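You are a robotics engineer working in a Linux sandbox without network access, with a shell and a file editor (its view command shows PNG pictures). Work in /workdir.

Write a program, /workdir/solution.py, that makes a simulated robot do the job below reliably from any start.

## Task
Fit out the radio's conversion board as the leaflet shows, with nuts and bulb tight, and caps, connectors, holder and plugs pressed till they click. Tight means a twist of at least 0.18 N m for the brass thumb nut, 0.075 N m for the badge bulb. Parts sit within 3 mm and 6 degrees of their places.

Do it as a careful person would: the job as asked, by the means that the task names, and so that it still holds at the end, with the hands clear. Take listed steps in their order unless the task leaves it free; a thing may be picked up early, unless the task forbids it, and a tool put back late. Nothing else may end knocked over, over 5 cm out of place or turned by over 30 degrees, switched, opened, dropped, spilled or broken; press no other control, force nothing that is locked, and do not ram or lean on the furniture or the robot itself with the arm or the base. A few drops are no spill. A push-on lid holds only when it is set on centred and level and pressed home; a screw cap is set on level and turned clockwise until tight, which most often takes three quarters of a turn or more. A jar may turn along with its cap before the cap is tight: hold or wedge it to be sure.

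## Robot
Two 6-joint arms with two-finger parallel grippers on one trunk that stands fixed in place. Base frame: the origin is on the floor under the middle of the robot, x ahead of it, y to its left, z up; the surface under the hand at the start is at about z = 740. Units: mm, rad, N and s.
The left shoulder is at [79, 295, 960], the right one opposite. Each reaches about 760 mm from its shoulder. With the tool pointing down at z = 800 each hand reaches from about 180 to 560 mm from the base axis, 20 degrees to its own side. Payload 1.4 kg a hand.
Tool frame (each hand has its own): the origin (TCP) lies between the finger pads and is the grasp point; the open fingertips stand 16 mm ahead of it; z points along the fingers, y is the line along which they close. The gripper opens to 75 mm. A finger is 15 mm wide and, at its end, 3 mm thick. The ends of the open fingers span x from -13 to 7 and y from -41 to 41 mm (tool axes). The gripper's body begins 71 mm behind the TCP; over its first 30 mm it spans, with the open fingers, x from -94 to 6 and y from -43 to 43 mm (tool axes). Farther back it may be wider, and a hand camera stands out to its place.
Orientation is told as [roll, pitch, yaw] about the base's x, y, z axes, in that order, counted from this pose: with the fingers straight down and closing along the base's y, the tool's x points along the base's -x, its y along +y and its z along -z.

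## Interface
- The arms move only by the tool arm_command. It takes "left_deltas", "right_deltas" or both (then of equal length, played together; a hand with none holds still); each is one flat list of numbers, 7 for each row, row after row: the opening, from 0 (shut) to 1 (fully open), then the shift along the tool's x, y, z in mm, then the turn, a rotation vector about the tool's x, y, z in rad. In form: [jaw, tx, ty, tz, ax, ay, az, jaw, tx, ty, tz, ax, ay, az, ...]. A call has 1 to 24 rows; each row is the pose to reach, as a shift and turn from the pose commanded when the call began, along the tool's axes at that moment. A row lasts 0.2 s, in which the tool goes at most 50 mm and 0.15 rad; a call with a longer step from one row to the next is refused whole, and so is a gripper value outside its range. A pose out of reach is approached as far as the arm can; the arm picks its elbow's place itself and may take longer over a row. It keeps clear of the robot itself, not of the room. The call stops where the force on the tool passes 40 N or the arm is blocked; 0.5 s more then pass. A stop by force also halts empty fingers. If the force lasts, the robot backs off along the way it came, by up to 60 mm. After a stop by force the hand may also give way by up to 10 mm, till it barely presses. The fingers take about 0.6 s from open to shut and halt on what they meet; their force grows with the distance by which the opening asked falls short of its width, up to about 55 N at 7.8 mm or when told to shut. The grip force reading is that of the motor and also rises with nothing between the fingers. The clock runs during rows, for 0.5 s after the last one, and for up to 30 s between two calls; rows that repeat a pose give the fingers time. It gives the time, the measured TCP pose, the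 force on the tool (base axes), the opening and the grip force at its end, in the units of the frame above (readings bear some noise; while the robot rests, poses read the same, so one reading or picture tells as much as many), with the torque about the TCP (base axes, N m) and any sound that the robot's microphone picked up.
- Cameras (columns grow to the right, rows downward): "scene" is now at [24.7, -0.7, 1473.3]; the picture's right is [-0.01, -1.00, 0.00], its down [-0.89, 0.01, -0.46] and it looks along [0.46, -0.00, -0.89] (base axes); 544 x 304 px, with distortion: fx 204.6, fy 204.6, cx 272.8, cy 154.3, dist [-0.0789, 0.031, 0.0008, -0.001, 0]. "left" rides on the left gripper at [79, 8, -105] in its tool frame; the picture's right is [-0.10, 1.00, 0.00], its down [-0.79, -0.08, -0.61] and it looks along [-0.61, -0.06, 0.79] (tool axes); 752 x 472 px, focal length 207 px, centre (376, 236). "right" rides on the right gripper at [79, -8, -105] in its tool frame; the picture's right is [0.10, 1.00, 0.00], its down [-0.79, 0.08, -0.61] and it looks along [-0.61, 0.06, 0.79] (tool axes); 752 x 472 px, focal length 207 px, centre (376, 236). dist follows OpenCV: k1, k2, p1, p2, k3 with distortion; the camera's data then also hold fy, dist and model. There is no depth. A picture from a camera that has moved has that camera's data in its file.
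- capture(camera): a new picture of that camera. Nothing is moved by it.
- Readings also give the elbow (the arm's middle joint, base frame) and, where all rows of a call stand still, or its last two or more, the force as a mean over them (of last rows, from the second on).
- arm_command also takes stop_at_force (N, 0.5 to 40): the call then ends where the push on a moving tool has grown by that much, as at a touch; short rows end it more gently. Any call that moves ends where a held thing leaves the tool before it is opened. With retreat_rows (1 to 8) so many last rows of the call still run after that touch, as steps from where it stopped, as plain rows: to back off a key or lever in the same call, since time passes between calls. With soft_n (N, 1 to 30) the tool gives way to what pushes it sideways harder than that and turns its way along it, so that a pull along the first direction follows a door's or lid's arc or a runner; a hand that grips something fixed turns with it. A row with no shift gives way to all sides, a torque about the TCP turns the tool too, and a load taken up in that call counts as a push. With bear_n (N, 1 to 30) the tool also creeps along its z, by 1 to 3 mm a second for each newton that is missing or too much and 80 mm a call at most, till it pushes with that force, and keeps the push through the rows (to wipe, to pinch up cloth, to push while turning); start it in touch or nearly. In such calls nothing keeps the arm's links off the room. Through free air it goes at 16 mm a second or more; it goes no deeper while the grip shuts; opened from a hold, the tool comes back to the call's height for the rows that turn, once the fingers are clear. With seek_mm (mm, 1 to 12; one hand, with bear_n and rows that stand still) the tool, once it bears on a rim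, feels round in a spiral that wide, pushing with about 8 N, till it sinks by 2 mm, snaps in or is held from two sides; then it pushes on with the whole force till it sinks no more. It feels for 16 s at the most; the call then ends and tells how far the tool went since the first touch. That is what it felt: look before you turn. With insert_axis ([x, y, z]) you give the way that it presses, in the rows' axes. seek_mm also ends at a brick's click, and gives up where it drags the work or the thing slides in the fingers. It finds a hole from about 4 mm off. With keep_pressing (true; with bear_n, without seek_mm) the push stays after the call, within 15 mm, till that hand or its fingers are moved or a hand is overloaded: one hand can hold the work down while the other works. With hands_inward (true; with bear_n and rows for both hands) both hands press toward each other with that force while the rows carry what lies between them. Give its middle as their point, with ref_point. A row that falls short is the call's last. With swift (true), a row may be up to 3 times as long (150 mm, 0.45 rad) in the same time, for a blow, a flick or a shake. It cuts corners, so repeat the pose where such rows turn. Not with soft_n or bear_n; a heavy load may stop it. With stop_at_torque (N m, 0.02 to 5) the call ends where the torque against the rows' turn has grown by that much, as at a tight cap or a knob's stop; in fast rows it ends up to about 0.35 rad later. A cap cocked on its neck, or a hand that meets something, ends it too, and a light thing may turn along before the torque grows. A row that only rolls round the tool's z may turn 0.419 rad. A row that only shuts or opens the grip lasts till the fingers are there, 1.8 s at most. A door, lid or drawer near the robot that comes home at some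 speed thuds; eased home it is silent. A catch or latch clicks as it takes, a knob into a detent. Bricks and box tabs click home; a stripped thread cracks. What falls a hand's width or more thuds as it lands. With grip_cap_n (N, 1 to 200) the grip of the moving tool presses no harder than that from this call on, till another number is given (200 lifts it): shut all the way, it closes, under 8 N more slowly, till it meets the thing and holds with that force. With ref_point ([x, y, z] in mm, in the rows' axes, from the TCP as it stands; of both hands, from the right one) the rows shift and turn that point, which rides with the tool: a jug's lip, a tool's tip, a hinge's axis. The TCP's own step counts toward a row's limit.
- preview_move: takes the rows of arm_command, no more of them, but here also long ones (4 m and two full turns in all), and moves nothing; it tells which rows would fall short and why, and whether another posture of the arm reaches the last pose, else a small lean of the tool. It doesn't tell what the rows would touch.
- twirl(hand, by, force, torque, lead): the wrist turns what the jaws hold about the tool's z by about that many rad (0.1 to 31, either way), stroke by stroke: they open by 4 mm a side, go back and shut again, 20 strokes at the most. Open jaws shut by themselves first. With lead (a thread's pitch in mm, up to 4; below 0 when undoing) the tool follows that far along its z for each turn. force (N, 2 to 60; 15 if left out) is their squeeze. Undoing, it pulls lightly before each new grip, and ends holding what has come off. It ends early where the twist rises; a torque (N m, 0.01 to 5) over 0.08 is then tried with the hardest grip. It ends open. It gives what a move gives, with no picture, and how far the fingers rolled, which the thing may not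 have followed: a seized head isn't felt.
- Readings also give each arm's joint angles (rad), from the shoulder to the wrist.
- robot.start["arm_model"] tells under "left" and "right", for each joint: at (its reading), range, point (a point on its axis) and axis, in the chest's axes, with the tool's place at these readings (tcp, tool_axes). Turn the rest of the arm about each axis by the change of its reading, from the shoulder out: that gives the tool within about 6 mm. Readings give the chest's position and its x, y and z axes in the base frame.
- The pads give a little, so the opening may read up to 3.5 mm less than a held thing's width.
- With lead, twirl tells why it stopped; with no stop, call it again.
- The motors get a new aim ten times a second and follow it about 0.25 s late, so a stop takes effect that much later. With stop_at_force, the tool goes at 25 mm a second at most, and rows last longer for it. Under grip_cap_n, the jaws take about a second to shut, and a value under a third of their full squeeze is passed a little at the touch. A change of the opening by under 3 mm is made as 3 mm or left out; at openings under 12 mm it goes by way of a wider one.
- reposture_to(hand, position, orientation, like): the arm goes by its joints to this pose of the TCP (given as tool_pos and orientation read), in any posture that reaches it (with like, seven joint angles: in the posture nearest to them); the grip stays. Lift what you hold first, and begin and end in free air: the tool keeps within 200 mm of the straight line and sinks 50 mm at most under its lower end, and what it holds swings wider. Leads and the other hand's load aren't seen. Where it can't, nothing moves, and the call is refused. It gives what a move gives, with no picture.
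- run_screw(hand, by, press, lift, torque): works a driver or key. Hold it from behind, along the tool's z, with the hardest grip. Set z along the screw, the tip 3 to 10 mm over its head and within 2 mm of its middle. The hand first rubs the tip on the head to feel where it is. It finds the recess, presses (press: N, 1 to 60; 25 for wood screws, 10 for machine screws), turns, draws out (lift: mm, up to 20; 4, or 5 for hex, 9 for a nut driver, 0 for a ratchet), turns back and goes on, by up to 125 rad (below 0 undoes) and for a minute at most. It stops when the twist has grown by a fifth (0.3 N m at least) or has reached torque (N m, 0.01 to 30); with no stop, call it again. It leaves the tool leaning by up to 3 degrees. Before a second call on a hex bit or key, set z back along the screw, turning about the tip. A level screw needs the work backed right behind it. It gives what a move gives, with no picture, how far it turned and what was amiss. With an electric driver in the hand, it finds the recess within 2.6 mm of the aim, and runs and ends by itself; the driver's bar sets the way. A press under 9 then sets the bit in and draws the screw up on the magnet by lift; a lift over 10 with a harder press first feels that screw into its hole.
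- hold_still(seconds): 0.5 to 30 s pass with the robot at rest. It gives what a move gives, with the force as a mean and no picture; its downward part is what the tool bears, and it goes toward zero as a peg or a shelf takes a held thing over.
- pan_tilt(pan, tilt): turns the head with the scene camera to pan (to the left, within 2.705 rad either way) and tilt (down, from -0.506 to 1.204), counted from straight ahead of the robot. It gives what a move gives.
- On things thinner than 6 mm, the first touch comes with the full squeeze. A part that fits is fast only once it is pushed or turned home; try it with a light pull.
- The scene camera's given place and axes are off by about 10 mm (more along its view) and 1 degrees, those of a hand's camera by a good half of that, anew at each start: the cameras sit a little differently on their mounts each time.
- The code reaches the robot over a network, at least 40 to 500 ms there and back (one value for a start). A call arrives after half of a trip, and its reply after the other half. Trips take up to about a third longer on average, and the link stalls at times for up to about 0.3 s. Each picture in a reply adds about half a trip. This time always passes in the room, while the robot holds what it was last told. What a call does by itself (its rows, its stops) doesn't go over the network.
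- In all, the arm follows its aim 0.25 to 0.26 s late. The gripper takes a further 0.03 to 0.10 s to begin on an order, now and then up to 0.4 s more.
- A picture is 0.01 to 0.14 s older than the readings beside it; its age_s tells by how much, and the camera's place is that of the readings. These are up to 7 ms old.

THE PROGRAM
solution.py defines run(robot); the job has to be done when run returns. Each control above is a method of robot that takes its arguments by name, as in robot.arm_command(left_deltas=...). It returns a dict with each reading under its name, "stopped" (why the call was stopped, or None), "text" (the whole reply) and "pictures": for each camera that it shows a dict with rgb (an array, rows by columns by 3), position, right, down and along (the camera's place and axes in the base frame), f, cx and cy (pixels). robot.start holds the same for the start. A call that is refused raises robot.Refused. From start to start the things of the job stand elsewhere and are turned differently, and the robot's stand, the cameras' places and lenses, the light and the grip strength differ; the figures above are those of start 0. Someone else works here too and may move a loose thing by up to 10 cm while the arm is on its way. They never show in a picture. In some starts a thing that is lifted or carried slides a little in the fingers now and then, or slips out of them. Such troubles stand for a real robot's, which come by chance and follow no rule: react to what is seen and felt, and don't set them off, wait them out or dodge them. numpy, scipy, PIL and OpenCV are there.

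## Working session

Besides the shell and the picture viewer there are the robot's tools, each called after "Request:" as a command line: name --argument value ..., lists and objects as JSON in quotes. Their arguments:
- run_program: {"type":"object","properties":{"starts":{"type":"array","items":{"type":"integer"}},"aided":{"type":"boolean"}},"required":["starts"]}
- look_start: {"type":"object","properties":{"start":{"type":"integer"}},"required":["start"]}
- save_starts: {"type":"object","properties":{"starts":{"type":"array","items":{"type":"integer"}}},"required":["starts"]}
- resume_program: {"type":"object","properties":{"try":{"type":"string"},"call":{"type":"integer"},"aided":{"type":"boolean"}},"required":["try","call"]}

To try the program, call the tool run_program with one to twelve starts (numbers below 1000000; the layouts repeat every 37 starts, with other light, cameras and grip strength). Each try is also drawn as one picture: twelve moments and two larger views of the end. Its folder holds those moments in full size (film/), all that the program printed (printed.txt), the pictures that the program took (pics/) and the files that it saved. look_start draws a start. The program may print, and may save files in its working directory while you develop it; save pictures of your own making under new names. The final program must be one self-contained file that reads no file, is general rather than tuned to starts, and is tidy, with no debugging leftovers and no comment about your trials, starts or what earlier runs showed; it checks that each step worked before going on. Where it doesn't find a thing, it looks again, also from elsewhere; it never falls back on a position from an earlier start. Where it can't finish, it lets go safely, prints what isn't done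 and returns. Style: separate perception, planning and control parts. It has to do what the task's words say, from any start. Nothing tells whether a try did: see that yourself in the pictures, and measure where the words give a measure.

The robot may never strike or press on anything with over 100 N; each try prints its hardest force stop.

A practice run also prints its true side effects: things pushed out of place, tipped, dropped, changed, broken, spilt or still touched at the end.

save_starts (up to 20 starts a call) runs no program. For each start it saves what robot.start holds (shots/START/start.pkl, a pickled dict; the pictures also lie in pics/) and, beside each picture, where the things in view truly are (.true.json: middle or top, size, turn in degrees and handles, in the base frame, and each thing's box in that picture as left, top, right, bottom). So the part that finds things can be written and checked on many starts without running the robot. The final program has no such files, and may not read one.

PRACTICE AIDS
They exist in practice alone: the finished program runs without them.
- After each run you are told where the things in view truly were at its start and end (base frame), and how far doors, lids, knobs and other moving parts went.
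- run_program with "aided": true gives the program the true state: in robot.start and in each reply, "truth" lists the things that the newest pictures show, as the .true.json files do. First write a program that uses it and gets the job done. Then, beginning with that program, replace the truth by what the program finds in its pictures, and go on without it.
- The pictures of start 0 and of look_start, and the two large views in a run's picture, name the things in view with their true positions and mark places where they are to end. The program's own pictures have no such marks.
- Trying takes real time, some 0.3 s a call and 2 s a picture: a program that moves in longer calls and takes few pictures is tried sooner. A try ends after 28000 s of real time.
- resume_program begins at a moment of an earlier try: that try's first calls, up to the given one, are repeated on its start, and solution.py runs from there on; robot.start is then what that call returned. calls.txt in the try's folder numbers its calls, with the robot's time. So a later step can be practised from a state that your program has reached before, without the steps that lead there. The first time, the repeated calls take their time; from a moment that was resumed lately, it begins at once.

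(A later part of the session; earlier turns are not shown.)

```bash
cd /workdir && cat src/i_job.py src/g_control.py
```

```text
# ======================================================================================
# The job
# ======================================================================================

@dataclass(eq=False)
class Place:
    """Where the leaflet wants a part: on the board, or on the part in another place."""
    kind: Kind
    on: object
    at: tuple
    part: Thing = None
    turns: float = 0.0      # how far the part has been screwed in
    fast: bool = False      # clicked home or screwed tight
    tried: bool = False     # whether a part has been brought to it

    @property
    def host(self):
        return self.on.part if isinstance(self.on, Place) else self.on

    @property
    def pose(self):
        return self.host.pose @ pose(p=self.at)

    @property
    def height(self):
        """How far over its seat the part should stand by now."""
        thread = self.kind.thread
        return max(self.kind.stop - self.turns * thread.pitch, 0) if thread else 0.0

    @property
    def leeway(self):
        """How far aside and how much too high the part may stand, and still get home."""
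        kind = self.kind
        if kind.thread:
            return 5.5, 3.2 + kind.stop - self.height
        if kind.clicks:
            return max(2.8, kind.high[2] / 9), np.clip(0.65 * kind.entry, 3, kind.stop + 1.5)
        return 2.8, 2.6

    def vacate(self):
        """Takes the part to be loose again, and gives it."""
        part, self.part, self.turns = self.part, None, 0.0
        part.hand_to(None)
        return part

    @property
    def done(self):
        return self.part is not None and (self.fast or not (self.kind.clicks or self.kind.thread))


def leaflet_steps(board):
    amp, holder = Place(AMP, board, (*AMP_AT, BOARD_TOP + 14)), Place(HOLDER, board, (*SEAT_AT, 16))
    posts = [AMP_AT + xy for xy in AMP_HOLES]
    return [*[Place(SPACER, board, (*xy, BOARD_TOP)) for xy in posts], amp,
            *[Place(CAP, board, (*xy, BOARD_TOP + 14 + PCB)) for xy in posts],
            *[Place(TERMINAL, amp, (*xy, PCB)) for xy in SOCKETS_AT],
            Place(SUPPLY, board, (*TRAY_AT, BOARD_TOP)), Place(BAR, board, (*TRAY_AT, BOARD_TOP + 32)),
            *[Place(NUT, board, (*xy, BOARD_TOP + 44)) for xy in STUDS_AT],
            Place(PLUG, amp, (*JACK_AT, 4)),
            *[Place(LEVER, board, (*xy, BOARD_TOP)) for xy in CLIPS_AT],
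            holder, Place(BULB, holder, (0, 0, 27))]


class Job:
    """Works through the leaflet."""
    TRIES = 8

    def __init__(self, robot):
        self.fitter = Fitter(robot)
        self.scene, self.planner = self.fitter.scene, self.fitter.planner
        self.places = leaflet_steps(self.scene.board)

    def attempt(self, action, *args):
        """Does a step; after trouble, gets the hands clear and tries it another way."""
        self.planner.setbacks, self.planner.booked = [], {}
        for n in range(self.TRIES):
            try:
                return action(*args)
            except Trouble as trouble:
                self.fitter.recover(trouble)
                if n == self.TRIES - 1:
                    raise

    def choose(self, kind):
        """A loose part of the kind; it is looked for if none is known."""
        scene, board = self.scene, self.scene.board.middle
        self.fitter.review(scene.surplus())
        if not scene.loose(kind):
            lost = [t.middle for t in scene.parts if t.kind is kind and not t.known]
            self.fitter.search(kind, scene.cord_root[0] if kind is PLUG else [*lost, board][0])
        return min(scene.loose(kind), key=lambda t: norm(t.middle - board) / 1000 + 2 * self.planner.blur(()))

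    def plan(self, find_leg, thing, *goal):
        """A leg for the thing; if there seems to be none, its surroundings get a closer look."""
        self.fitter.regain_board()
        try:
            return find_leg(thing, *goal)
        except Trouble:
            self.scene.survey(self.fitter.observe(thing.middle, 100 + thing.kind.radius))
            raise

    def complete(self):
        """Looks for the parts that have not been seen yet."""
        self.fitter.review(self.scene.surplus())
        for kind in LOOSE_KINDS:
            if kind in self.scene.missing() and kind is not STAND:
                with suppress(Trouble):
                    self.fitter.search(kind, self.scene.board.middle)

    def bring_near(self, thing):
        """Pushes a part along the mat till the fingers can close on it."""
        planner = self.planner
        for _ in range(6):
            if is_far(thing):
                self.fitter.inspect(thing)
            way = is_far(thing) and planner.drag(thing) or planner.cornered(thing) and planner.sweep(thing)
            if not way:
                return
            self.fitter.drag(thing, *way)
            if not thing.known:
                raise Trouble(f"the {thing.kind.name} has rolled away")

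    def carry(self, thing, leg):
        self.fitter.lay(self.fitter.pick(thing, leg), leg.end)

    def move(self, thing):
        """Lays a part in the open; the plug is lifted so that its cord clears the studs."""
        self.bring_near(thing)
        hand = self.fitter.pick(thing, self.plan(self.planner.haul, thing))
        if thing.kind is PLUG and norm(thing.middle - self.scene.cord_root[0]) < CORD_LENGTH - 60:
            hand.rise(100)
        self.fitter.lay(hand)

    def gather(self, kind):
        """Moves into the open those parts of a kind to which the board's fittings would bar the way."""
        for thing in self.scene.loose(kind):
            if thing.loose and self.planner.hemmed_in(thing, [FITTINGS] + [CORD_ARCH] * (kind not in (CAP, TERMINAL))):
                self.move(thing)

    def clear_lane(self, kind):
        """Moves the parts of a kind from where the supply's cord will come to lie."""
        for thing in self.scene.loose(kind):
            if thing.loose and self.scene.off_lane(apply(thing.pose, kind.corners)).min() < 0:
                self.move(thing)

    def clear_cord(self, place):
        """Where the cord has come to lie along the supply, lifts the plug over the studs on to
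        the mat. If that fails twice, or the plug would catch on the cord's root, the supply is
        taken out and set in anew."""
        if place.part and len(self.planner.setbacks) in (2, 5):
            self.move(place.vacate())
        if not place.part:
            self.fit(place)
        for _ in range(3):
            tangled, plug = self.fitter.cord_by(place.part), self.choose(PLUG)
            root, outward = self.scene.cord_root
            if norm((plug.middle - root - 10 * outward)[:2]) < 32:
                self.move(place.vacate())
                break
            if not tangled and (plug.middle - root) @ outward > 15:
                return
            self.move(plug)
        raise Trouble("the cord stays in the way")

    def untangle(self, thing):
        """Gets the cord away from a part that is to be taken, by moving the plug or else the part."""
        for _ in range(2):
            if not self.fitter.cord_by(thing):
                return
            plug = None if len(self.planner.setbacks) % 2 else self.choose(PLUG)
            self.move(plug if plug and self.planner.has_room_for(plug) else thing)
        if thing.kind is not SUPPLY and self.fitter.cord_by(thing):
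            raise Trouble(f"the cord lies on the {thing.kind.name}")

    def draw_out_cord(self):
        """Pulls the cord straight by its plug, so that it neither lies under the supply nor winds round it."""
        plug = self.choose(PLUG)
        self.fitter.inspect(plug)
        hand = self.fitter.pick(plug, self.plan(self.planner.haul, plug))
        hand.rise(50)
        self.fitter.travel(hand, self.planner.taut(hand.arm, plug, hand.balls))
        self.fitter.lay(hand)
        view = self.fitter.observe(self.scene.cord_root[0], 200)
        for supply in self.scene.loose(SUPPLY):
            supply.forget()
        self.scene.survey(view)

    def right(self, supply):
        """Brings the supply from its side into the open, and tips it over till its label is on top."""
        if len(self.planner.setbacks) < 5:
            self.carry(supply, self.plan(self.planner.by_its_edge, supply, False))
            self.draw_out_cord()
        for _ in range(4):
            supply = self.choose(SUPPLY)
            self.fitter.find_label(supply)
            if supply.pose[2, 2] > 0.7:
                return
            self.carry(supply, self.plan(self.planner.by_its_edge, supply, True))
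        raise Trouble("the power supply does not come to lie flat")

    def fetch(self, place):
        """Gives a hand that holds a part as the place needs it."""
        thing = self.choose(place.kind)
        if thing.kind is SUPPLY and place.tried and len(self.planner.setbacks) % 2:
            self.draw_out_cord()
        for n in range(6):
            if n > 1:
                self.scene.survey(self.fitter.observe((thing.middle + place.pose[:3, 3]) / 2, 200))
            if not thing.loose:
                thing = self.choose(place.kind)
            self.bring_near(thing)
            if thing.kind.rests[0] is not UPRIGHT or thing.pose[2, 2] < 0.7:
                self.fitter.inspect(thing)
            if thing.kind is SUPPLY and thing.pose[2, 2] < 0.7:
                self.right(thing)
            if thing.kind.cord_free and len(self.planner.setbacks) < 6:
                self.untangle(thing)
            leg = self.plan(self.planner.next_leg, thing, place.pose)
            if n and leg.end is None:
                leg, in_the_way = self.plan(self.planner.leg_with_room, thing, place.pose)
                for part in in_the_way:
                    self.move(part)
            hand = self.fitter.pick(thing, leg)
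            if leg.lean is not None:
                return hand
            self.fitter.lay(hand, leg.end)
        raise Trouble(f"the {place.kind.name} cannot be turned the right way")

    def confirm(self, place):
        """Checks that the part stands in its place, by one clear sight or two fair ones."""
        thing, kind, scene, sights, last = place.part, place.kind, self.scene, 0, None
        aside, over = place.leeway
        spread = np.array([1, 1, 2, DEG, DEG, DEG]) * (aside / 2.8 if kind.clicks and not place.fast else 1)
        for view in self.fitter.views_of(thing):
            scene.track_board(view)
            seat = shifted(aligned(kind, place.pose, thing.pose), place.height * UP)
            thing.put(seat, spread, place.host)
            clear = scene.track(view, thing, share=0.66)
            seen = clear or scene.track(view, thing, share=0.4)
            off = apply(thing.pose, kind.corners) - apply(seat, kind.corners)
            if seen and abs(off.mean(0)[:2]).max() < aside and abs(off[:, 2]).max() < over:
                sights += 2 if clear else 1
            if sights > 1 or place.fast:
                return
            if clear or seen and scene.shows_at(view, thing):
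                last = thing.pose
        place.vacate().forget()
        if last is not None:
            thing.put(last, np.repeat([2, 3 * DEG], 3))
        raise Trouble(f"the {kind.name} is not in its place")

    def reclaim(self, place):
        """Sees whether a part that has been lost stands in its place."""
        kind = place.kind
        sight = slant(kind, (-1) ** len(self.planner.setbacks))
        view = self.fitter.observe(apply(place.pose, kind.middle), 110 + 2.5 * kind.radius, sight=sight)
        thing = self.scene.spare(kind)
        self.scene.track_board(view)
        last = thing.pose
        thing.put(shifted(place.pose, kind.stop / 2 * UP), [1, 1, 1 + kind.stop / 2, DEG, DEG, DEG], place.host)
        if self.scene.shows_at(view, thing):
            place.part = thing
        else:
            thing.put(last, at_rest(kind, last, 20, 20 * DEG))
            thing.forget()

    def fit(self, place):
        if place.part is None and place.tried and place.kind in self.scene.missing():
            self.reclaim(place)
        if place.part is None:
            hand, place.tried = self.fetch(place), True
            place.fast = self.fitter.set_in(hand, place)
        self.confirm(place)
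        if place.kind.clicks and not place.fast:
            place.fast = any(self.fitter.press_home(place, force) for force in (28, 36))
        if place.kind.clicks and not place.fast:
            self.confirm(place)
            place.fast = place.part.pose[2, 3] < place.pose[2, 3] + 0.9
            if not place.fast:
                place.vacate()
                raise Trouble(f"the {place.kind.name} does not click")
        if place.kind is PLUG:
            self.planner.reserved = [CORD_ARCH]
        if not place.kind.thread:
            place.part.constrain(aligned(place.kind, place.pose, place.part.pose),
                                 [0.7, 0.7, 0.1, 0.1 * DEG, 0.1 * DEG, DEG], against=place.host)

    def run_down(self, place):
        """Screws a nut down to just over the bar, which would tip if it were clamped at one end."""
        if self.planner.setbacks:
            self.fit(place)
        self.fitter.screw(place, (place.height - 1.3) / place.kind.thread.pitch)

    def tighten(self, place):
        if self.planner.setbacks:
            self.fit(place)
        place.fast = self.fitter.screw(place, place.height / place.kind.thread.pitch + 3)
        if not place.fast:
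            raise Trouble(f"the {place.kind.name} does not get tight")

    def steps(self):
        nuts = [place for place in self.places if place.kind is NUT]
        yield from ((step,) for step in (self.fitter.find_board, self.fitter.explore, self.complete))
        yield from ((self.gather, kind) for kind in (BAR, LEVER, BULB, HOLDER, NUT, TERMINAL, CAP))
        for place in self.places:
            if place.kind is SUPPLY:
                yield from ((self.clear_lane, kind) for kind in AFTER_SUPPLY)
            yield self.fit, place
            if place.kind is SUPPLY:
                yield from ((self.clear_cord, place), (self.fit, place))
            if place is nuts[0]:
                yield self.run_down, place
            elif place.kind.thread:
                yield self.tighten, place
            if place is nuts[1]:
                yield from ((self.tighten, nut) for nut in nuts)

    def run(self):
        for action, *args in self.steps():
            try:
                self.attempt(action, *args)
            except Trouble as trouble:
                if action not in (self.gather, self.clear_lane, self.clear_cord):
                    print(f"Stopped: {trouble}.")
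                    break
        for hand in self.fitter.hands.values():
            with suppress(Trouble):
                self.fitter.park(hand)
        left = [place.kind.name for place in self.places if not place.done]
        print(f"Not done: {', '.join(left)}." if left else "The board is fitted out.")


def run(robot):
    Job(robot).run()
# ======================================================================================
# Control: one hand
# ======================================================================================

class Hand:
    """Drives one arm so that its true tool, not its command, goes where it is sent."""
    STIFFNESS = np.array([370, 370, 370, 16, 16, 16]) * 1e3     # of the joints, N mm / rad
    ROW_SHIFT, ROW_TURN, ROWS = 42.0, 0.125, 22

    def __init__(self, robot, scene, arm):
        self.robot, self.scene, self.arm = robot, scene, arm
        self.aim, self.jaw, self.parked = self.told, 1.0, False
        self.held, self.leg = None, None
        self.force, self.moment, self.clicks = np.zeros(3), np.zeros(3), 0

    @property
    def told(self):
        return chain(self.arm.side, self.arm.q)[0]

    @property
    def balls(self):
        own = gripper_balls(max(self.arm.gap, self.jaw * FULL_GAP))
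        if self.held is None:
            return own
        points = apply(self.held.local, self.held.kind.hull)
        return np.vstack([own, np.c_[points, np.zeros(len(points))]])

    @property
    def parking(self):
        return pose(tool_axes(0.7 * self.arm.side, 0.12), (285, 480 * self.arm.side, 1000))

    @property
    def bears(self):
        """Whether the tool rests on something."""
        return self.force[2] > 7

    def grips(self, width):
        return self.jaw == 0 and max(width - 4.5, 4) < self.arm.gap < width + 1.5

    def _listen(self, reply):
        for sounds in re.findall("heard:(.*)", reply["text"]):
            self.clicks += len(re.findall("snap|click", sounds)) - sounds.count("pop")
        return reply

    def look(self):
        name = self.arm.name
        return self.scene.view_from(self.arm, self._listen(self.robot.capture(camera=name))["pictures"][name])

    def _send(self, aims, **options):
        """One call, a row for each aim. Tells whether a torque that was waited for ended it."""
        arm, rows = self.arm, []
        for aim in aims:
            rows += [self.jaw, *untwist(inv(self.aim) @ aim)]
        try:
            reply = self._listen(self.robot.arm_command(**{arm.name + "_deltas": list(map(float, rows))}, **options))
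        except self.robot.Refused as refusal:
            raise Trouble(f"move refused: {refusal}")
        self.force = np.array(reply.get(arm.name + "_mean force", reply[arm.name + "_force"]))
        self.moment = np.array(reply[arm.name + "_moment"])
        arm.moved_to(arm.told_pose(reply), self.force)
        arm.gap, self.parked = reply[arm.name + "_finger_gap"], False
        behind = "short by" in reply["text"] and norm((self.told - aims[-1])[:3, 3]) > 35 and not self.bears
        self.aim = self.told if reply["stopped"] or behind else aims[-1]
        if behind:
            raise Trouble("the arm falls short")
        if reply["stopped"] and "torque grew" not in reply["stopped"]:
            raise Trouble(f"move stopped: {reply['stopped']}")
        return bool(reply["stopped"])

    def follow(self, readings, pace=1.0, trust=0.6, **options):
        """Runs through joint readings, easing in and out. The share `trust` of what the
        tool then falls short is made up for in all later moves."""
        readings = np.array([solve_joints(self.arm.side, self.aim)[0], *readings])
        tools = np.array([chain(self.arm.side, q)[0] for q in readings])
        steps = np.array([untwist(D) for D in inv(tools[:-1]) @ tools[1:]])
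        rows = np.maximum(norm(steps[:, :3], axis=1) / self.ROW_SHIFT, norm(steps[:, 3:], axis=1) / self.ROW_TURN)
        along = np.r_[0, np.cumsum(np.maximum(rows, abs(np.diff(readings, axis=0)).max(1) / 0.2) + 1e-6)] / pace
        speeds = np.ones(int(along[-1] + 2.3) if along[-1] > 0.3 else 1)
        speeds[[0, -1]] = 0.5, 0.2
        at = np.cumsum(speeds) / speeds.sum() * along[-1]
        route = np.array([np.interp(at, along, joint) for joint in readings.T]).T
        for part in np.array_split(route, (len(route) - 1) // self.ROWS + 1):
            if self._send([chain(self.arm.side, q)[0] for q in part], **options):
                return True
        self.aim = self.aim @ twist(trust * (not self.bears) * untwist(inv(self.aim) @ self.told))
        return False

    def _pushing(self, q, push, point=(0, 0, 0)):
        """The aim with which the soft joints, held at q, push down at a point of the tool frame."""
        tool, points, axes = chain(self.arm.side, q)
        return q + push * (np.cross(apply(tool, point) - points, -UP) * axes).sum(1) / self.STIFFNESS

    def trace(self, tools, pace, trust=0.0, push=0.0, **options):
        return self.follow([self._pushing(self.arm.joints_for(M), push) for M in tools], pace, trust, **options)

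    def glide(self, target, pace=0.5, trust=0.6):
        """Takes the tool straight to the target."""
        self.trace(line(self.arm.pose, target), pace, trust)

    def rise(self, height, pace=0.4):
        """Lifts the tool, as straight as the arm's reach allows."""
        self.glide(self.arm.within_reach(shifted(self.arm.pose, height * UP)), pace)

    def withdraw(self, way):
        """Draws the open fingers back from a part, and up."""
        M = self.arm.pose
        self.glide(self.arm.within_reach(shifted(M, 16 * UP - way * M[:3, 2])), 0.4)

    def settle(self, target, point=(0, 0, 0), tolerance=1.1):
        """Comes down on the target, and hops till a point of the tool frame is within the
        tolerance. Always arriving from above keeps the joints' friction the same.
        Where it rests on something, it aims a little higher."""
        for _ in range(4):
            if self.bears:
                target = shifted(target, 1.5 * UP)
            elif norm((apply(target, point) - apply(self.arm.pose, point)) * (1, 1, 0.7)) < tolerance:
                break
            self.trace([shifted(target, 5 * UP), target], 0.12, 0.6)

    def press(self, point, way, limit):
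        """Pushes down at a point of the tool frame, harder and harder, till a click is heard
        or the tool has gone that way; then it eases off. True after a click."""
        q, clicks, floor = solve_joints(self.arm.side, self.aim)[0], self.clicks, self.arm.pose[2, 3] - way
        for push in np.arange(6, 2.2 * limit, 5):
            self._send([chain(self.arm.side, self._pushing(q, f, point))[0] for f in (push - 2.5, push, push, push)])
            if self.clicks > clicks or self.force[2] > limit or self.arm.pose[2, 3] < floor:
                break
        self.trace([self.arm.pose], 0.4)
        return self.clicks > clicks

    def open(self, gap):
        self.jaw = min(gap / FULL_GAP, 1.0)
        self._send([self.aim], grip_cap_n=200)

    def close(self, force):
        self.jaw = 0.0
        self._send([self.aim] * 2, grip_cap_n=force)
```

```bash
cd /workdir && sed -n 1,420p src/f_planning.py
```

```text
# ======================================================================================
# Planning
# ======================================================================================

class Trouble(Exception):
    """A step did not go as planned; it may be tried again."""
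    tool = None     # the tool pose that is to blame, if the hand did not get there


YAWS, TILTS = np.arange(24) * 15 * DEG, np.arange(-60, 71, 5) * DEG
LEVEL_AXES = tool_axes(np.arange(0, 360, 5)[:, None] * DEG, np.r_[-40:34:10, 34:60:2] * DEG).reshape(-1, 3, 3)
PICK_PLAY, RELEASE_PLAY, STROKE_PLAY = 14.0, 7.0, 10.0  # how much wider than the part the fingers open
STROKE_STEP = 7.5 * DEG
BEST_TILT = -8 * DEG    # the camera sees little of a place when it is tilted down toward the bench


@dataclass
class Grasps:
    """All ways to hold a kind: the tool's pose in the part's frame, width and cost."""
    tool: np.ndarray
    width: np.ndarray
    cost: np.ndarray


@cache
def distance_to(kind):
    """A function that looks up how far points in a kind's frame are from it."""
    step, low = max(kind.radius / 60, 0.8), kind.low - 15
    last = np.ceil((kind.high + 15 - low) / step).astype(int)
    grid = low + step * np.moveaxis(np.indices(last + 1), 0, -1)
    field = reduce(np.minimum, (s.distance(grid) for s in kind.solids if s.bulky))

    def distance(points):
        cells = np.moveaxis((points - low) / step, -1, 0)
        inside = np.array([c.clip(0, n) for c, n in zip(cells, last)])
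        return ndimage.map_coordinates(field, inside, order=1) + step * norm(cells - inside, axis=0)

    return distance


def room_round(kind, tools, balls):
    """For each tool pose in a part's frame, how far its balls stay from the part."""
    return (distance_to(kind)(apply(tools, balls[:, :3])) - balls[:, 3]).min(-1)


@cache
def grasps_of(kind):
    found = []
    for grip in kind.grips:
        balls = gripper_balls(grip.width + RELEASE_PLAY)
        for depth in np.arange(grip.depth, 14.1, 2)[:3]:
            for yaw in (np.array([0, 180]) + 90 * (grip.axis == "x")) * DEG:
                R = tool_axes(yaw, np.arange(-180, 180, 5) * DEG)
                tools = pose(R, grip.point - depth * R[:, :, 2])
                cost = grip.cost + 0.04 * (depth - grip.depth)
                found += [(tool, grip.width, cost) for tool in tools[room_round(kind, tools, balls) > 1]]
    return Grasps(*map(np.array, zip(*found)))


def in_line(kind, M, tool, gap):
    """The pose into which the fingers have turned a part that lay at M, going by their gap."""
    for grip in kind.grips:
        axis, closing = M[:3, "xy".index(grip.axis)], tool[:3, 1]
        if not kind.turns and abs(M[2, 2]) > 0.7:
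            axis = unit(closing * (1, 1, 0))
        if abs(grip.width - gap) < 4 and abs(axis[2]) < 0.5:
            turn = Rotation.align_vectors(closing * np.sign(axis @ closing), axis)[0].as_rotvec()
            return twist(np.r_[0, 0, 0, turn], apply(tool, (0, 0, 10))) @ M
    return M


def spins(kind, M):
    """The poses in which a thing is the same as at M."""
    turns = kind.turns or (len(YAWS) if abs(M[2, 2]) > 0.7 else 1)
    return M @ pose(rot("z", np.arange(turns) * 2 * np.pi / turns))


def leans_of(kind):
    """Poses, from its place, in which a part may be let go there: level or leaning on an edge."""
    angles = np.arange(-kind.lean, kind.lean + 0.01, 5 * DEG)
    edges = np.outer(-np.sign(angles.round(3)), (0, kind.high[1] - 3, 0))
    R = rot("x", angles)
    return pose(R, edges * (1 - 0.45 * abs(angles))[:, None] - (R @ edges[..., None])[..., 0])


def aligned(kind, M, like):
    """Of the poses in which a thing is the same as at M, the one next to `like`."""
    R = M[:3, :3].T @ like[:3, :3]
    spin = np.arctan2(R[1, 0] - R[0, 1], R[0, 0] + R[1, 1])
    if kind.turns:
        spin = np.round(spin * kind.turns / (2 * np.pi)) * 2 * np.pi / kind.turns
    return M @ pose(rot("z", spin))


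def tilt_of(R):
    return np.arctan2(-R[..., 2, 0], -R[..., 2, 2])


def lowest(tools, balls):
    return (tools[..., 2, :3] @ balls[:, :3].T - balls[:, 3]).min(-1) + tools[..., 2, 3]


def line(A, B, step=12.0):
    """Poses on the straight way from A to B, without A."""
    move = untwist(B @ inv(A), A[:3, 3])
    n = int(max(norm(move[:3]), 200 * norm(move[3:])) / step) + 1
    return np.array([twist(move * (i + 1) / n, A[:3, 3]) @ A for i in range(n)])


def through(corners):
    """Poses on the straight ways from corner to corner."""
    return np.vstack([line(A, B) for A, B in zip(corners, corners[1:])])


@dataclass
class Leg:
    """One pick and place; `start` and `end` are poses of the part."""
    arm: Arm
    start: np.ndarray
    grasp: np.ndarray           # the tool's pose in the part's frame
    gap: float                  # of the open fingers
    width: float = None         # of the part between them; None if that will show only then
    end: np.ndarray = None
    lean: np.ndarray = None     # if the end is the part's place: its pose there when it is let go
    trailing: bool = False      # whether the part's cord lay stretched out behind it


class RimSearch:
    """Where an opening lies from where it was seen, given the spots at which it was missed."""
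    SPOTS = np.mgrid[-6:6.1:0.5, -6:6.1:0.5].reshape(2, -1).T

    def __init__(self, capture, doubt):
        self.capture, self.aim = capture, np.zeros(2)
        self.odds = (1 + (self.SPOTS @ inv(1.5 * doubt + 0.8 * np.eye(2)) * self.SPOTS).sum(1) / 6) ** -4

    def _catches(self, at):
        return np.exp(-(norm(self.SPOTS - at, axis=-1) / self.capture) ** 3)

    def missed(self, at):
        self.odds *= 1 - 0.85 * self._catches(at)
        self.aim = self.SPOTS[(self._catches(self.SPOTS[:, None]) @ self.odds).argmax()]


class Planner:
    """Finds grasps, regrasps, viewpoints and paths in a scene."""
    FAR = 20.0                      # clearances are not told apart beyond this
    HOISTED = (0.15, 1.35, 1.4)     # shoulder, elbow and wrist with the hand raised high

    def __init__(self, scene):
        self.scene, self.arms = scene, list(scene.arms.values())
        self.dice, self.setbacks = np.random.default_rng(0), []     # tool poses at which a step failed
        self.reserved = []      # kinds that count as standing on the board
        self.overlooked = []    # parts that count as gone
        self.booked = {}        # parts, and the poses in which room is kept for them on the mat

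    def blur(self, shape):
        """Noise for costs, so that a way which has failed is not taken again and again."""
        return 0.15 * len(self.setbacks) * self.dice.random(shape)

    # ---- what the arms can do

    def clearance(self, tools, balls, but=()):
        """For each tool pose, how far the balls that it carries stay from all things."""
        x, y, z = centres = (tools[:, :3, :3] @ balls[:, :3].T + tools[:, :3, 3:]).swapaxes(0, 1).astype("f4")
        body = np.minimum(np.maximum(x - TRUNK_FRONT, z - TRUNK_TOP),
                          np.hypot(x - shoulder(1)[0], abs(y) - shoulder(1)[1]) - SHOULDER_RADIUS)
        room = np.minimum(0.6 * (np.minimum(body, self.scene.wall - x) - balls[:, 3]).min(1), self.FAR)
        top = np.where(x > self.scene.leaflet.pose[0, 3] - 80, LEAFLET.high[2], 105)
        which, ball = np.nonzero(z - balls[:, 3] < TABLE + top + self.FAR)
        points, radii = centres[:, which, ball], balls[ball, 3].astype("f4")
        obstacles = [(t.kind, t.pose) for t in self.scene.things if t not in [*but, *self.overlooked] and not t.held]
        for kind, M in obstacles + [(kind, self.scene.board.pose) for kind in self.reserved]:
            corners, close = apply(M, kind.corners), np.arange(len(radii))
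            for k in (1, 0, 2):
                beyond = abs(points[k, close] - (corners[:, k].min() + corners[:, k].max()) / 2)
                close = close[beyond - radii[close] < np.ptp(corners[:, k]) / 2 + self.FAR]
            local = apply(inv(M), points[:, close].T)
            np.minimum.at(room, which[close], distance_to(kind)(local) - radii[close])
        return room

    def costs(self, tools, gap, lift=0.0, but=(), margin=1.5, floor=TABLE + 1.0, spare=0.03):
        """How awkward each tool pose is for either arm; infinite where it cannot be taken."""
        balls = gripper_balls(gap)
        room = np.array([np.minimum(arm.reach(tools)[1], arm.reach(shifted(tools, lift * UP))[1])
                         for arm in self.arms])
        usable = (room.max(0) > spare) & (lowest(tools, balls) > floor)
        free = np.zeros(len(tools))
        free[usable] = self.clearance(tools[usable], balls, but)
        cost = 0.6 * np.exp(-np.maximum(free - margin, 0) / 2.5)
        cost = cost + 0.4 * np.exp(-np.maximum(room, -0.1) / 0.1) + 1.5 * np.exp(-np.maximum(room, 0) / 0.035)
        for M in self.setbacks:
            cost += np.exp(-(((tools - M)[:, :3] / (0.7, 0.7, 0.7, 60)) ** 2).sum((1, 2)))
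        return np.where((room > spare) & usable & (free > margin), cost, np.inf)

    def can_take(self, arm, tool, width, thing):
        """Whether the arm reaches a pose with the thing, and its fingers have room there."""
        balls = gripper_balls(width)
        return (arm.reach(tool)[1] > -0.05 and lowest(tool, balls) > TABLE - 8
                and self.clearance(tool[None], balls, [thing])[0] > -3)

    def hemmed_in(self, thing, fittings):
        """Whether a part can hardly be taken, or will be harder to take with the fittings in place."""
        grasps, loose = grasps_of(thing.kind), [t for t in self.scene.parts if t.loose]
        tools = (spins(thing.kind, squared(thing))[:, None] @ grasps.tool).reshape(-1, 4, 4)
        tools = tools[(abs(tools[:, 2, 1]) < 0.1) & (abs(tilt_of(tools)) < 61 * DEG)]
        costs = []
        for self.reserved in (fittings, self.reserved):
            cost = self.costs(tools, grasps.width.min() + PICK_PLAY, 30, loose, 5) + 0.5 * tilt_of(tools) ** 2
            costs.append(cost.min(initial=np.inf))
        return not costs[0] < costs[1] + 0.3

    # ---- getting a part from where it lies to its place

    def _holds(self, thing, tools, extra, play, lift, tilt_cost):
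        """Of tool poses by choice and grasp: for each arm and grasp the least cost and its choice."""
        grasps = grasps_of(thing.kind)
        cost = np.full((2,) + tools.shape[:2], np.inf)
        level = (abs(tools[..., 2, 1]) < 0.36) & (abs(tilt_of(tools)) < TILTS[-1])
        for width in set(grasps.width):
            some = level & (grasps.width == width)
            cost[:, some] = np.maximum(*[self.costs(tools[some], width + p, lift, [thing]) for p in (0, play)])
        steep = np.maximum(abs(tilt_of(tools)) - 35 * DEG, 0) / (15 * DEG)
        cost += tilt_cost * (((tilt_of(tools) - BEST_TILT) / (45 * DEG)) ** 2 + 2 * steep ** 2) + extra
        return cost.min(1), cost.argmin(1)

    def _room_on_mat(self, thing):
        """For each cell of the mat, how far it is from anything but the thing."""
        scene, gone = self.scene, [thing, *self.overlooked]
        bare = reduce(np.logical_or, [scene.footprint(t.kind, t.pose, 10) for t in gone if t.loose], scene.mat.copy())
        for other in scene.things:
            if other not in gone:
                bare &= ~scene.footprint(other.kind, other.pose, 3)
            if other not in gone and other in self.booked:
                bare &= ~scene.footprint(other.kind, self.booked[other], 25)
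        bare &= abs(scene.CELLS[..., 1] - scene.board.pose[1, 3]) < 440
        bare &= (scene.CELLS[..., 0] > TRUNK_FRONT + 60) | (abs(scene.CELLS[..., 1]) > 200)
        if thing.kind is PLUG:
            root, outward = scene.cord_root
            cords = scene.CELLS - root[:2]
            bare &= (norm(cords, axis=-1) < CORD_LENGTH) & (norm(cords, axis=-1) > 40) & (cords @ outward[:2] > 0)
        elif thing.kind in AFTER_SUPPLY:
            bare &= ~scene.footprint(CORD_ARCH, scene.board.pose, 30)
        return ndimage.distance_transform_edt(np.pad(bare, 1))[1:-1, 1:-1] * scene.CELL

    def _room_at(self, room, xy):
        cells = (xy - self.scene.CELLS[0, 0]) / self.scene.CELL
        return ndimage.map_coordinates(room, np.moveaxis(cells, -1, 0), order=1)

    def _crowding_ahead(self, thing, points, ways):
        """How little room the mat offers on the ways that lead from the points."""
        spots = points[..., :2] + np.multiply.outer((70, 110, 150), unit(ways[..., :2]))
        return np.exp(-self._room_at(self._room_on_mat(thing), spots) / 25).sum(0)

    def _free_spots(self, thing, axes):
        """Spots on the bare mat, and by spot, axes and yaw the cost of laying the thing there."""
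        scene, kind, room = self.scene, thing.kind, self._room_on_mat(thing)
        near = np.min([norm(scene.CELLS - shoulder(arm.side)[:2], axis=-1) for arm in self.arms], axis=0) < 660
        spots, left = [], room * near
        while left.max() > min((kind.high - kind.low)[:2]) / 2 + 14:
            spots.append(scene.CELLS[np.unravel_index(left.argmax(), left.shape)])
            left[norm(scene.CELLS - spots[-1], axis=-1) < 45] = 0
        spots = np.reshape(spots, (-1, 2))
        poses = kind.resting(rot("z", YAWS) @ axes[:, None], (0, 0))
        gaps = self._room_at(room, spots[:, None, None, None] + apply(poses, kind.hull)[..., :2]).min(-1)
        return spots, np.where(gaps > 9, np.exp(-gaps / 8), np.inf) + self._cord_cost(kind, spots, poses)

    def _cord_cost(self, kind, spots, poses):
        """By spot and pose: the supply should neither come down on its plug nor trail it across
        the board, the plug should hold the cord stretched out, and other parts keep out of its lane."""
        scene = self.scene
        if kind in AFTER_SUPPLY and CORD_ARCH not in self.reserved:
            gaps = scene.off_lane(spots[:, None, None, None] + apply(poses, kind.hull)[..., :2]).min(-1)
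            return 1.5 * np.exp(-np.maximum(gaps, 0) / 12)
        if kind is SUPPLY:
            trail = scene.last_seen(PLUG)[:2, 3] - spots[:, None, None] - apply(poses, CORD_ROOT)[..., :2]
            ways = np.linspace(scene.last_seen(SUPPLY)[:3, 3], spots @ np.eye(2, 3), 5)[1:]
            return (1.5 * np.maximum((unit(trail) * poses[..., :2, 0]).sum(-1) + 0.1, 0)
                    + 0.8 * scene.on_board(ways).any(0)[:, None, None])
        if kind is not PLUG:
            return 0.0
        root = scene.cord_root[0][:2]
        cords = root + np.linspace(0, 1, 15)[:, None, None] * (spots - root)
        cost = np.maximum(170 - norm(spots - root, axis=1), 0) / 200 * bool(scene.loose(NUT))
        for part in scene.loose(BAR) + scene.loose(NUT):
            cost += np.exp(-np.maximum(norm(cords - part.middle[:2], axis=-1).min(0) - part.kind.radius, 0) / 25)
        return cost[:, None, None] + 0.8 * (1 + (unit(spots - root)[:, None, None] * poses[..., :2, 2]).sum(-1))

    def has_room_for(self, thing):
        return np.isfinite(self._free_spots(thing, thing.pose[None, :3, :3])[1]).any()

    @staticmethod
    def _layings(thing):
        """Axes in which a part may be let go on the mat, with the rest that it then takes and the risk.
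        One that has tumbled may have to stop over on a side."""
        kind = thing.kind
        usual = [R for R in kind.rests if R is kind.rests[0] or R is UPRIGHT]
        tumbled = all(angle_between(kind, thing.pose, M) > 30 * DEG for R in usual for M in pose(rot("z", YAWS) @ R))
        sides = [R for R in kind.rests[1:] if tumbled and abs(R[2, 2]) < 0.1]
        layings = [(R, k, 0.5 * (k >= len(usual))) for k, R in enumerate(usual + sides)]
        layings += [(R @ rot(grip.axis, share * kind.self_righting), k, 0.5 * share ** 2)
                    for k, R in enumerate(usual) for grip in kind.grips for share in (-1, -0.6, 0.6, 1)
                    if kind.self_righting and abs(R[2, "xy".index(grip.axis)]) < 0.5]
        return len(usual + sides), *map(np.array, zip(*layings))

    def _stopovers(self, thing, axes):
        """Spots, and the cost of holding the part there by arm, spot, laying, yaw and grasp."""
        kind, grasps = thing.kind, grasps_of(thing.kind)
        spots, crowding = self._free_spots(thing, axes)
        tools = kind.resting(axes, (0, 0))[:, None] @ grasps.tool
        gap = grasps.width.max() + PICK_PLAY
        usable = ((abs(tools[..., 2, 1]) < 0.01) & (abs(tilt_of(tools)) < 61 * DEG)
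                  & (lowest(tools, gripper_balls(gap)) > TABLE + 1))
        height = np.median(tools[usable][:, 2, 3])
        grid = pose(tool_axes(YAWS[:, None], TILTS), np.c_[spots, np.full(len(spots), height)][:, None, None])
        table = self.costs(grid.reshape(-1, 4, 4), gap, 30, [thing], min(3 + kind.radius / 4, 10), TABLE - 6, 0.08)
        table = table.reshape((2,) + grid.shape[:3]).astype("f4") + 0.1 * TILTS.astype("f4") ** 2
        yaw = np.round(np.arctan2(-tools[..., 0, 1], tools[..., 1, 1]) / YAWS[1]).astype(int)
        tilt = abs(tilt_of(tools)[..., None] - TILTS).argmin(-1)
        cost = table[:, :, (yaw[:, None] + np.arange(len(YAWS))[:, None]) % len(YAWS), tilt[:, None]]
        return spots, cost + (np.where(usable, 0, np.inf)[:, None] + crowding[..., None]).astype("f4")

    def next_leg(self, thing, goal):
        """The first leg of the cheapest way to the goal, over regrasps on the mat if need be."""
        kind, grasps = thing.kind, grasps_of(thing.kind)
        starts, goals, leans = spins(kind, squared(thing)), spins(kind, goal), leans_of(kind)
        goals, leans = np.repeat(goals, len(leans), 0), np.tile(leans, (len(goals), 1, 1))
        pick, start = self._holds(thing, starts[:, None] @ grasps.tool, 0, PICK_PLAY, 30, 0.1)
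        put, end = self._holds(thing, (goals @ leans)[:, None] @ grasps.tool, 3 * abs(leans[:, 2, 1:2]), RELEASE_PLAY,
                               kind.entry + kind.approach, kind.tilt_cost)
        if np.isinf(put.min()):
            raise Trouble(f"the place of the {kind.name} is out of reach")
        own = 1 + grasps.cost + self.blur(pick.shape)
        onward = put
        if np.isfinite(pick.min()) and (pick + own + put).min() > put.min() + 2.2:
            rests, axes, settles, risk = self._layings(thing)
            spots, stop = self._stopovers(thing, axes)
            for _ in range(3):
                value = (stop[:, :, :rests] + (own + onward).astype("f4")[:, None, None, None]).min((0, 4))
                if not kind.turns:
                    upright = axes[:rests, 2, 2] > 0.9
                    value[:, upright] = value[:, upright].min(-1, keepdims=True)
                via = stop + (value[:, settles] + risk[:, None]).astype("f4")[..., None]
                onward = np.minimum(put, via.min((1, 2, 3), initial=np.inf))
        total = pick + own + onward
        a, g = np.unravel_index(total.argmin(), total.shape)
        if np.isinf(total[a, g]):
            return self.haul(thing)
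        width = grasps.width[g]
        leg = Leg(self.arms[a], starts[start[a, g]], grasps.tool[g], width + PICK_PLAY, width, goals[end[a, g]])
        if put[a, g] <= onward[a, g]:
            leg.lean = leans[end[a, g]]
        else:
            spot, laying, yaw = np.unravel_index(via[a, ..., g].argmin(), via.shape[1:4])
            leg.end = kind.resting(rot("z", YAWS[yaw]) @ axes[laying], spots[spot])
        return leg

    def leg_with_room(self, thing, goal):
        """The next leg as if the smaller parts were gone, and those of them that lie where it ends."""
        small = [t for t in self.scene.parts if t.loose and t.kind.grips and t.kind.radius < thing.kind.radius]
        try:
            self.overlooked = small
            leg = self.next_leg(thing, goal)
        finally:
            self.overlooked = []
        if leg.end is None:
            return leg, []
        self.booked[thing] = leg.end
        needed, hand = self.scene.footprint(thing.kind, leg.end, 12), gripper_balls(leg.gap)
        return leg, [t for t in small if (needed & self.scene.footprint(t.kind, t.pose, 0)).any()
                     or room_round(t.kind, inv(t.pose) @ np.array([leg.start, leg.end]) @ leg.grasp, hand).min() < 4]

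    def haul(self, thing):
        """A leg that pinches a part at any angle at all, only to bring it within easy reach."""
        best = np.inf, None
        for lean in np.r_[0, 8, 16, 22:45:4] * DEG:
            if best[0] > 4 * np.sin(lean) ** 2 + 1.2:
                axes = (LEVEL_AXES @ rot("x", np.unique([-lean, lean]))[:, None]).reshape(-1, 3, 3)
                best = min(best, self._pinch(thing, axes), key=lambda pair: pair[0])
        if best[1] is None:
            raise Trouble(f"the {thing.kind.name} is out of reach")
        return best[1]

    def _pinch(self, thing, R):
        """The cost and the leg of the best pinch with the tool's axes among R."""
        kind, start, width = thing.kind, squared(thing), min(grip.width for grip in thing.kind.grips)
        ideal = np.array([pose(R, apply(start, grip.point) - grip.depth * R[:, :, 2]) for grip in kind.grips])
        shallow = -(13 - kind.grips[0].depth) * R[:, :, 2]
        short = -np.clip(kind.radius / 4, 3.5, 12) * R[:, :, 2] * (1, 1, 0)
        tools = np.array([shifted(ideal, by) for by in (0, shallow, shallow + short)])
        some = np.max([arm.reach(tools)[1] for arm in self.arms], axis=0) > -0.03
        some[some] = room_round(kind, inv(start) @ tools[some], gripper_balls(FULL_GAP)[::12]) > 1
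        tools, ideal = tools[some], np.broadcast_to(ideal, tools.shape)[some]
        best = np.inf, None
        for gap in np.linspace(width + PICK_PLAY, FULL_GAP, 5):
            balls = gripper_balls(gap)
            lift = TABLE + np.maximum(1.2 - 3 * abs(tools[:, 2, 1]) - lowest(tools, gripper_balls(width)),
                                      -5 - lowest(tools, balls))
            lifted = shifted(tools, np.outer(np.clip(lift, 0, 5), UP))
            room = room_round(kind, inv(start) @ lifted, balls)
            bite = distance_to(kind)(apply(inv(start) @ lifted, PAD_POINTS)).min(1)
            good = (room > 1) & (lift < 5.2) & (bite < 0.65 * distance_to(kind)(np.array([kind.grips[0].point])))
            for closing in ((gap + width) / 2, width):
                good[good] = self.clearance(lifted[good], gripper_balls(closing), [thing]) > -2
            fits = lifted[good]
            cost = (self.costs(fits, gap, 25, [thing], -2, TABLE - 5.5, -0.03) + 2 * np.exp(-room[good] / 3) + gap / 100
                    + 0.3 * tilt_of(fits) ** 2 + 4 * fits[:, 2, 1] ** 2 + self.blur((2, len(fits)))
                    + 0.03 * norm(fits - ideal[good], axis=(1, 2)) + 0.3 * np.maximum(bite[good] + 5, 0)
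                    + bool(kind.turns) * kind.radius / 15 * (1 - abs(fits[:, :3, 1] @ start[:3, :3]).max(1)))
            if cost.min(initial=np.inf) < best[0]:
                a, k = np.unravel_index(cost.argmin(), cost.shape)
                best = cost.min(), Leg(self.arms[a], start, inv(start) @ fits[k], gap)
        return best

    def by_its_edge(self, thing, tipping):
        """A leg that takes the supply by its upper edge into the open. If `tipping`, it is left
        leaning so far that it falls on its next face."""
        kind, start = thing.kind, squared(thing)
        width, height = (kind.high - kind.low)[[1, 2] if abs(start[2, 2]) > 0.7 else [2, 1]]
        yaws = np.arctan2(start[1, 0], start[0, 0]) + np.array([[0], [np.pi]])
        grasps = inv(start) @ pose(tool_axes(yaws, np.array([-20, 0, 20]) * DEG).reshape(-1, 3, 3),
```

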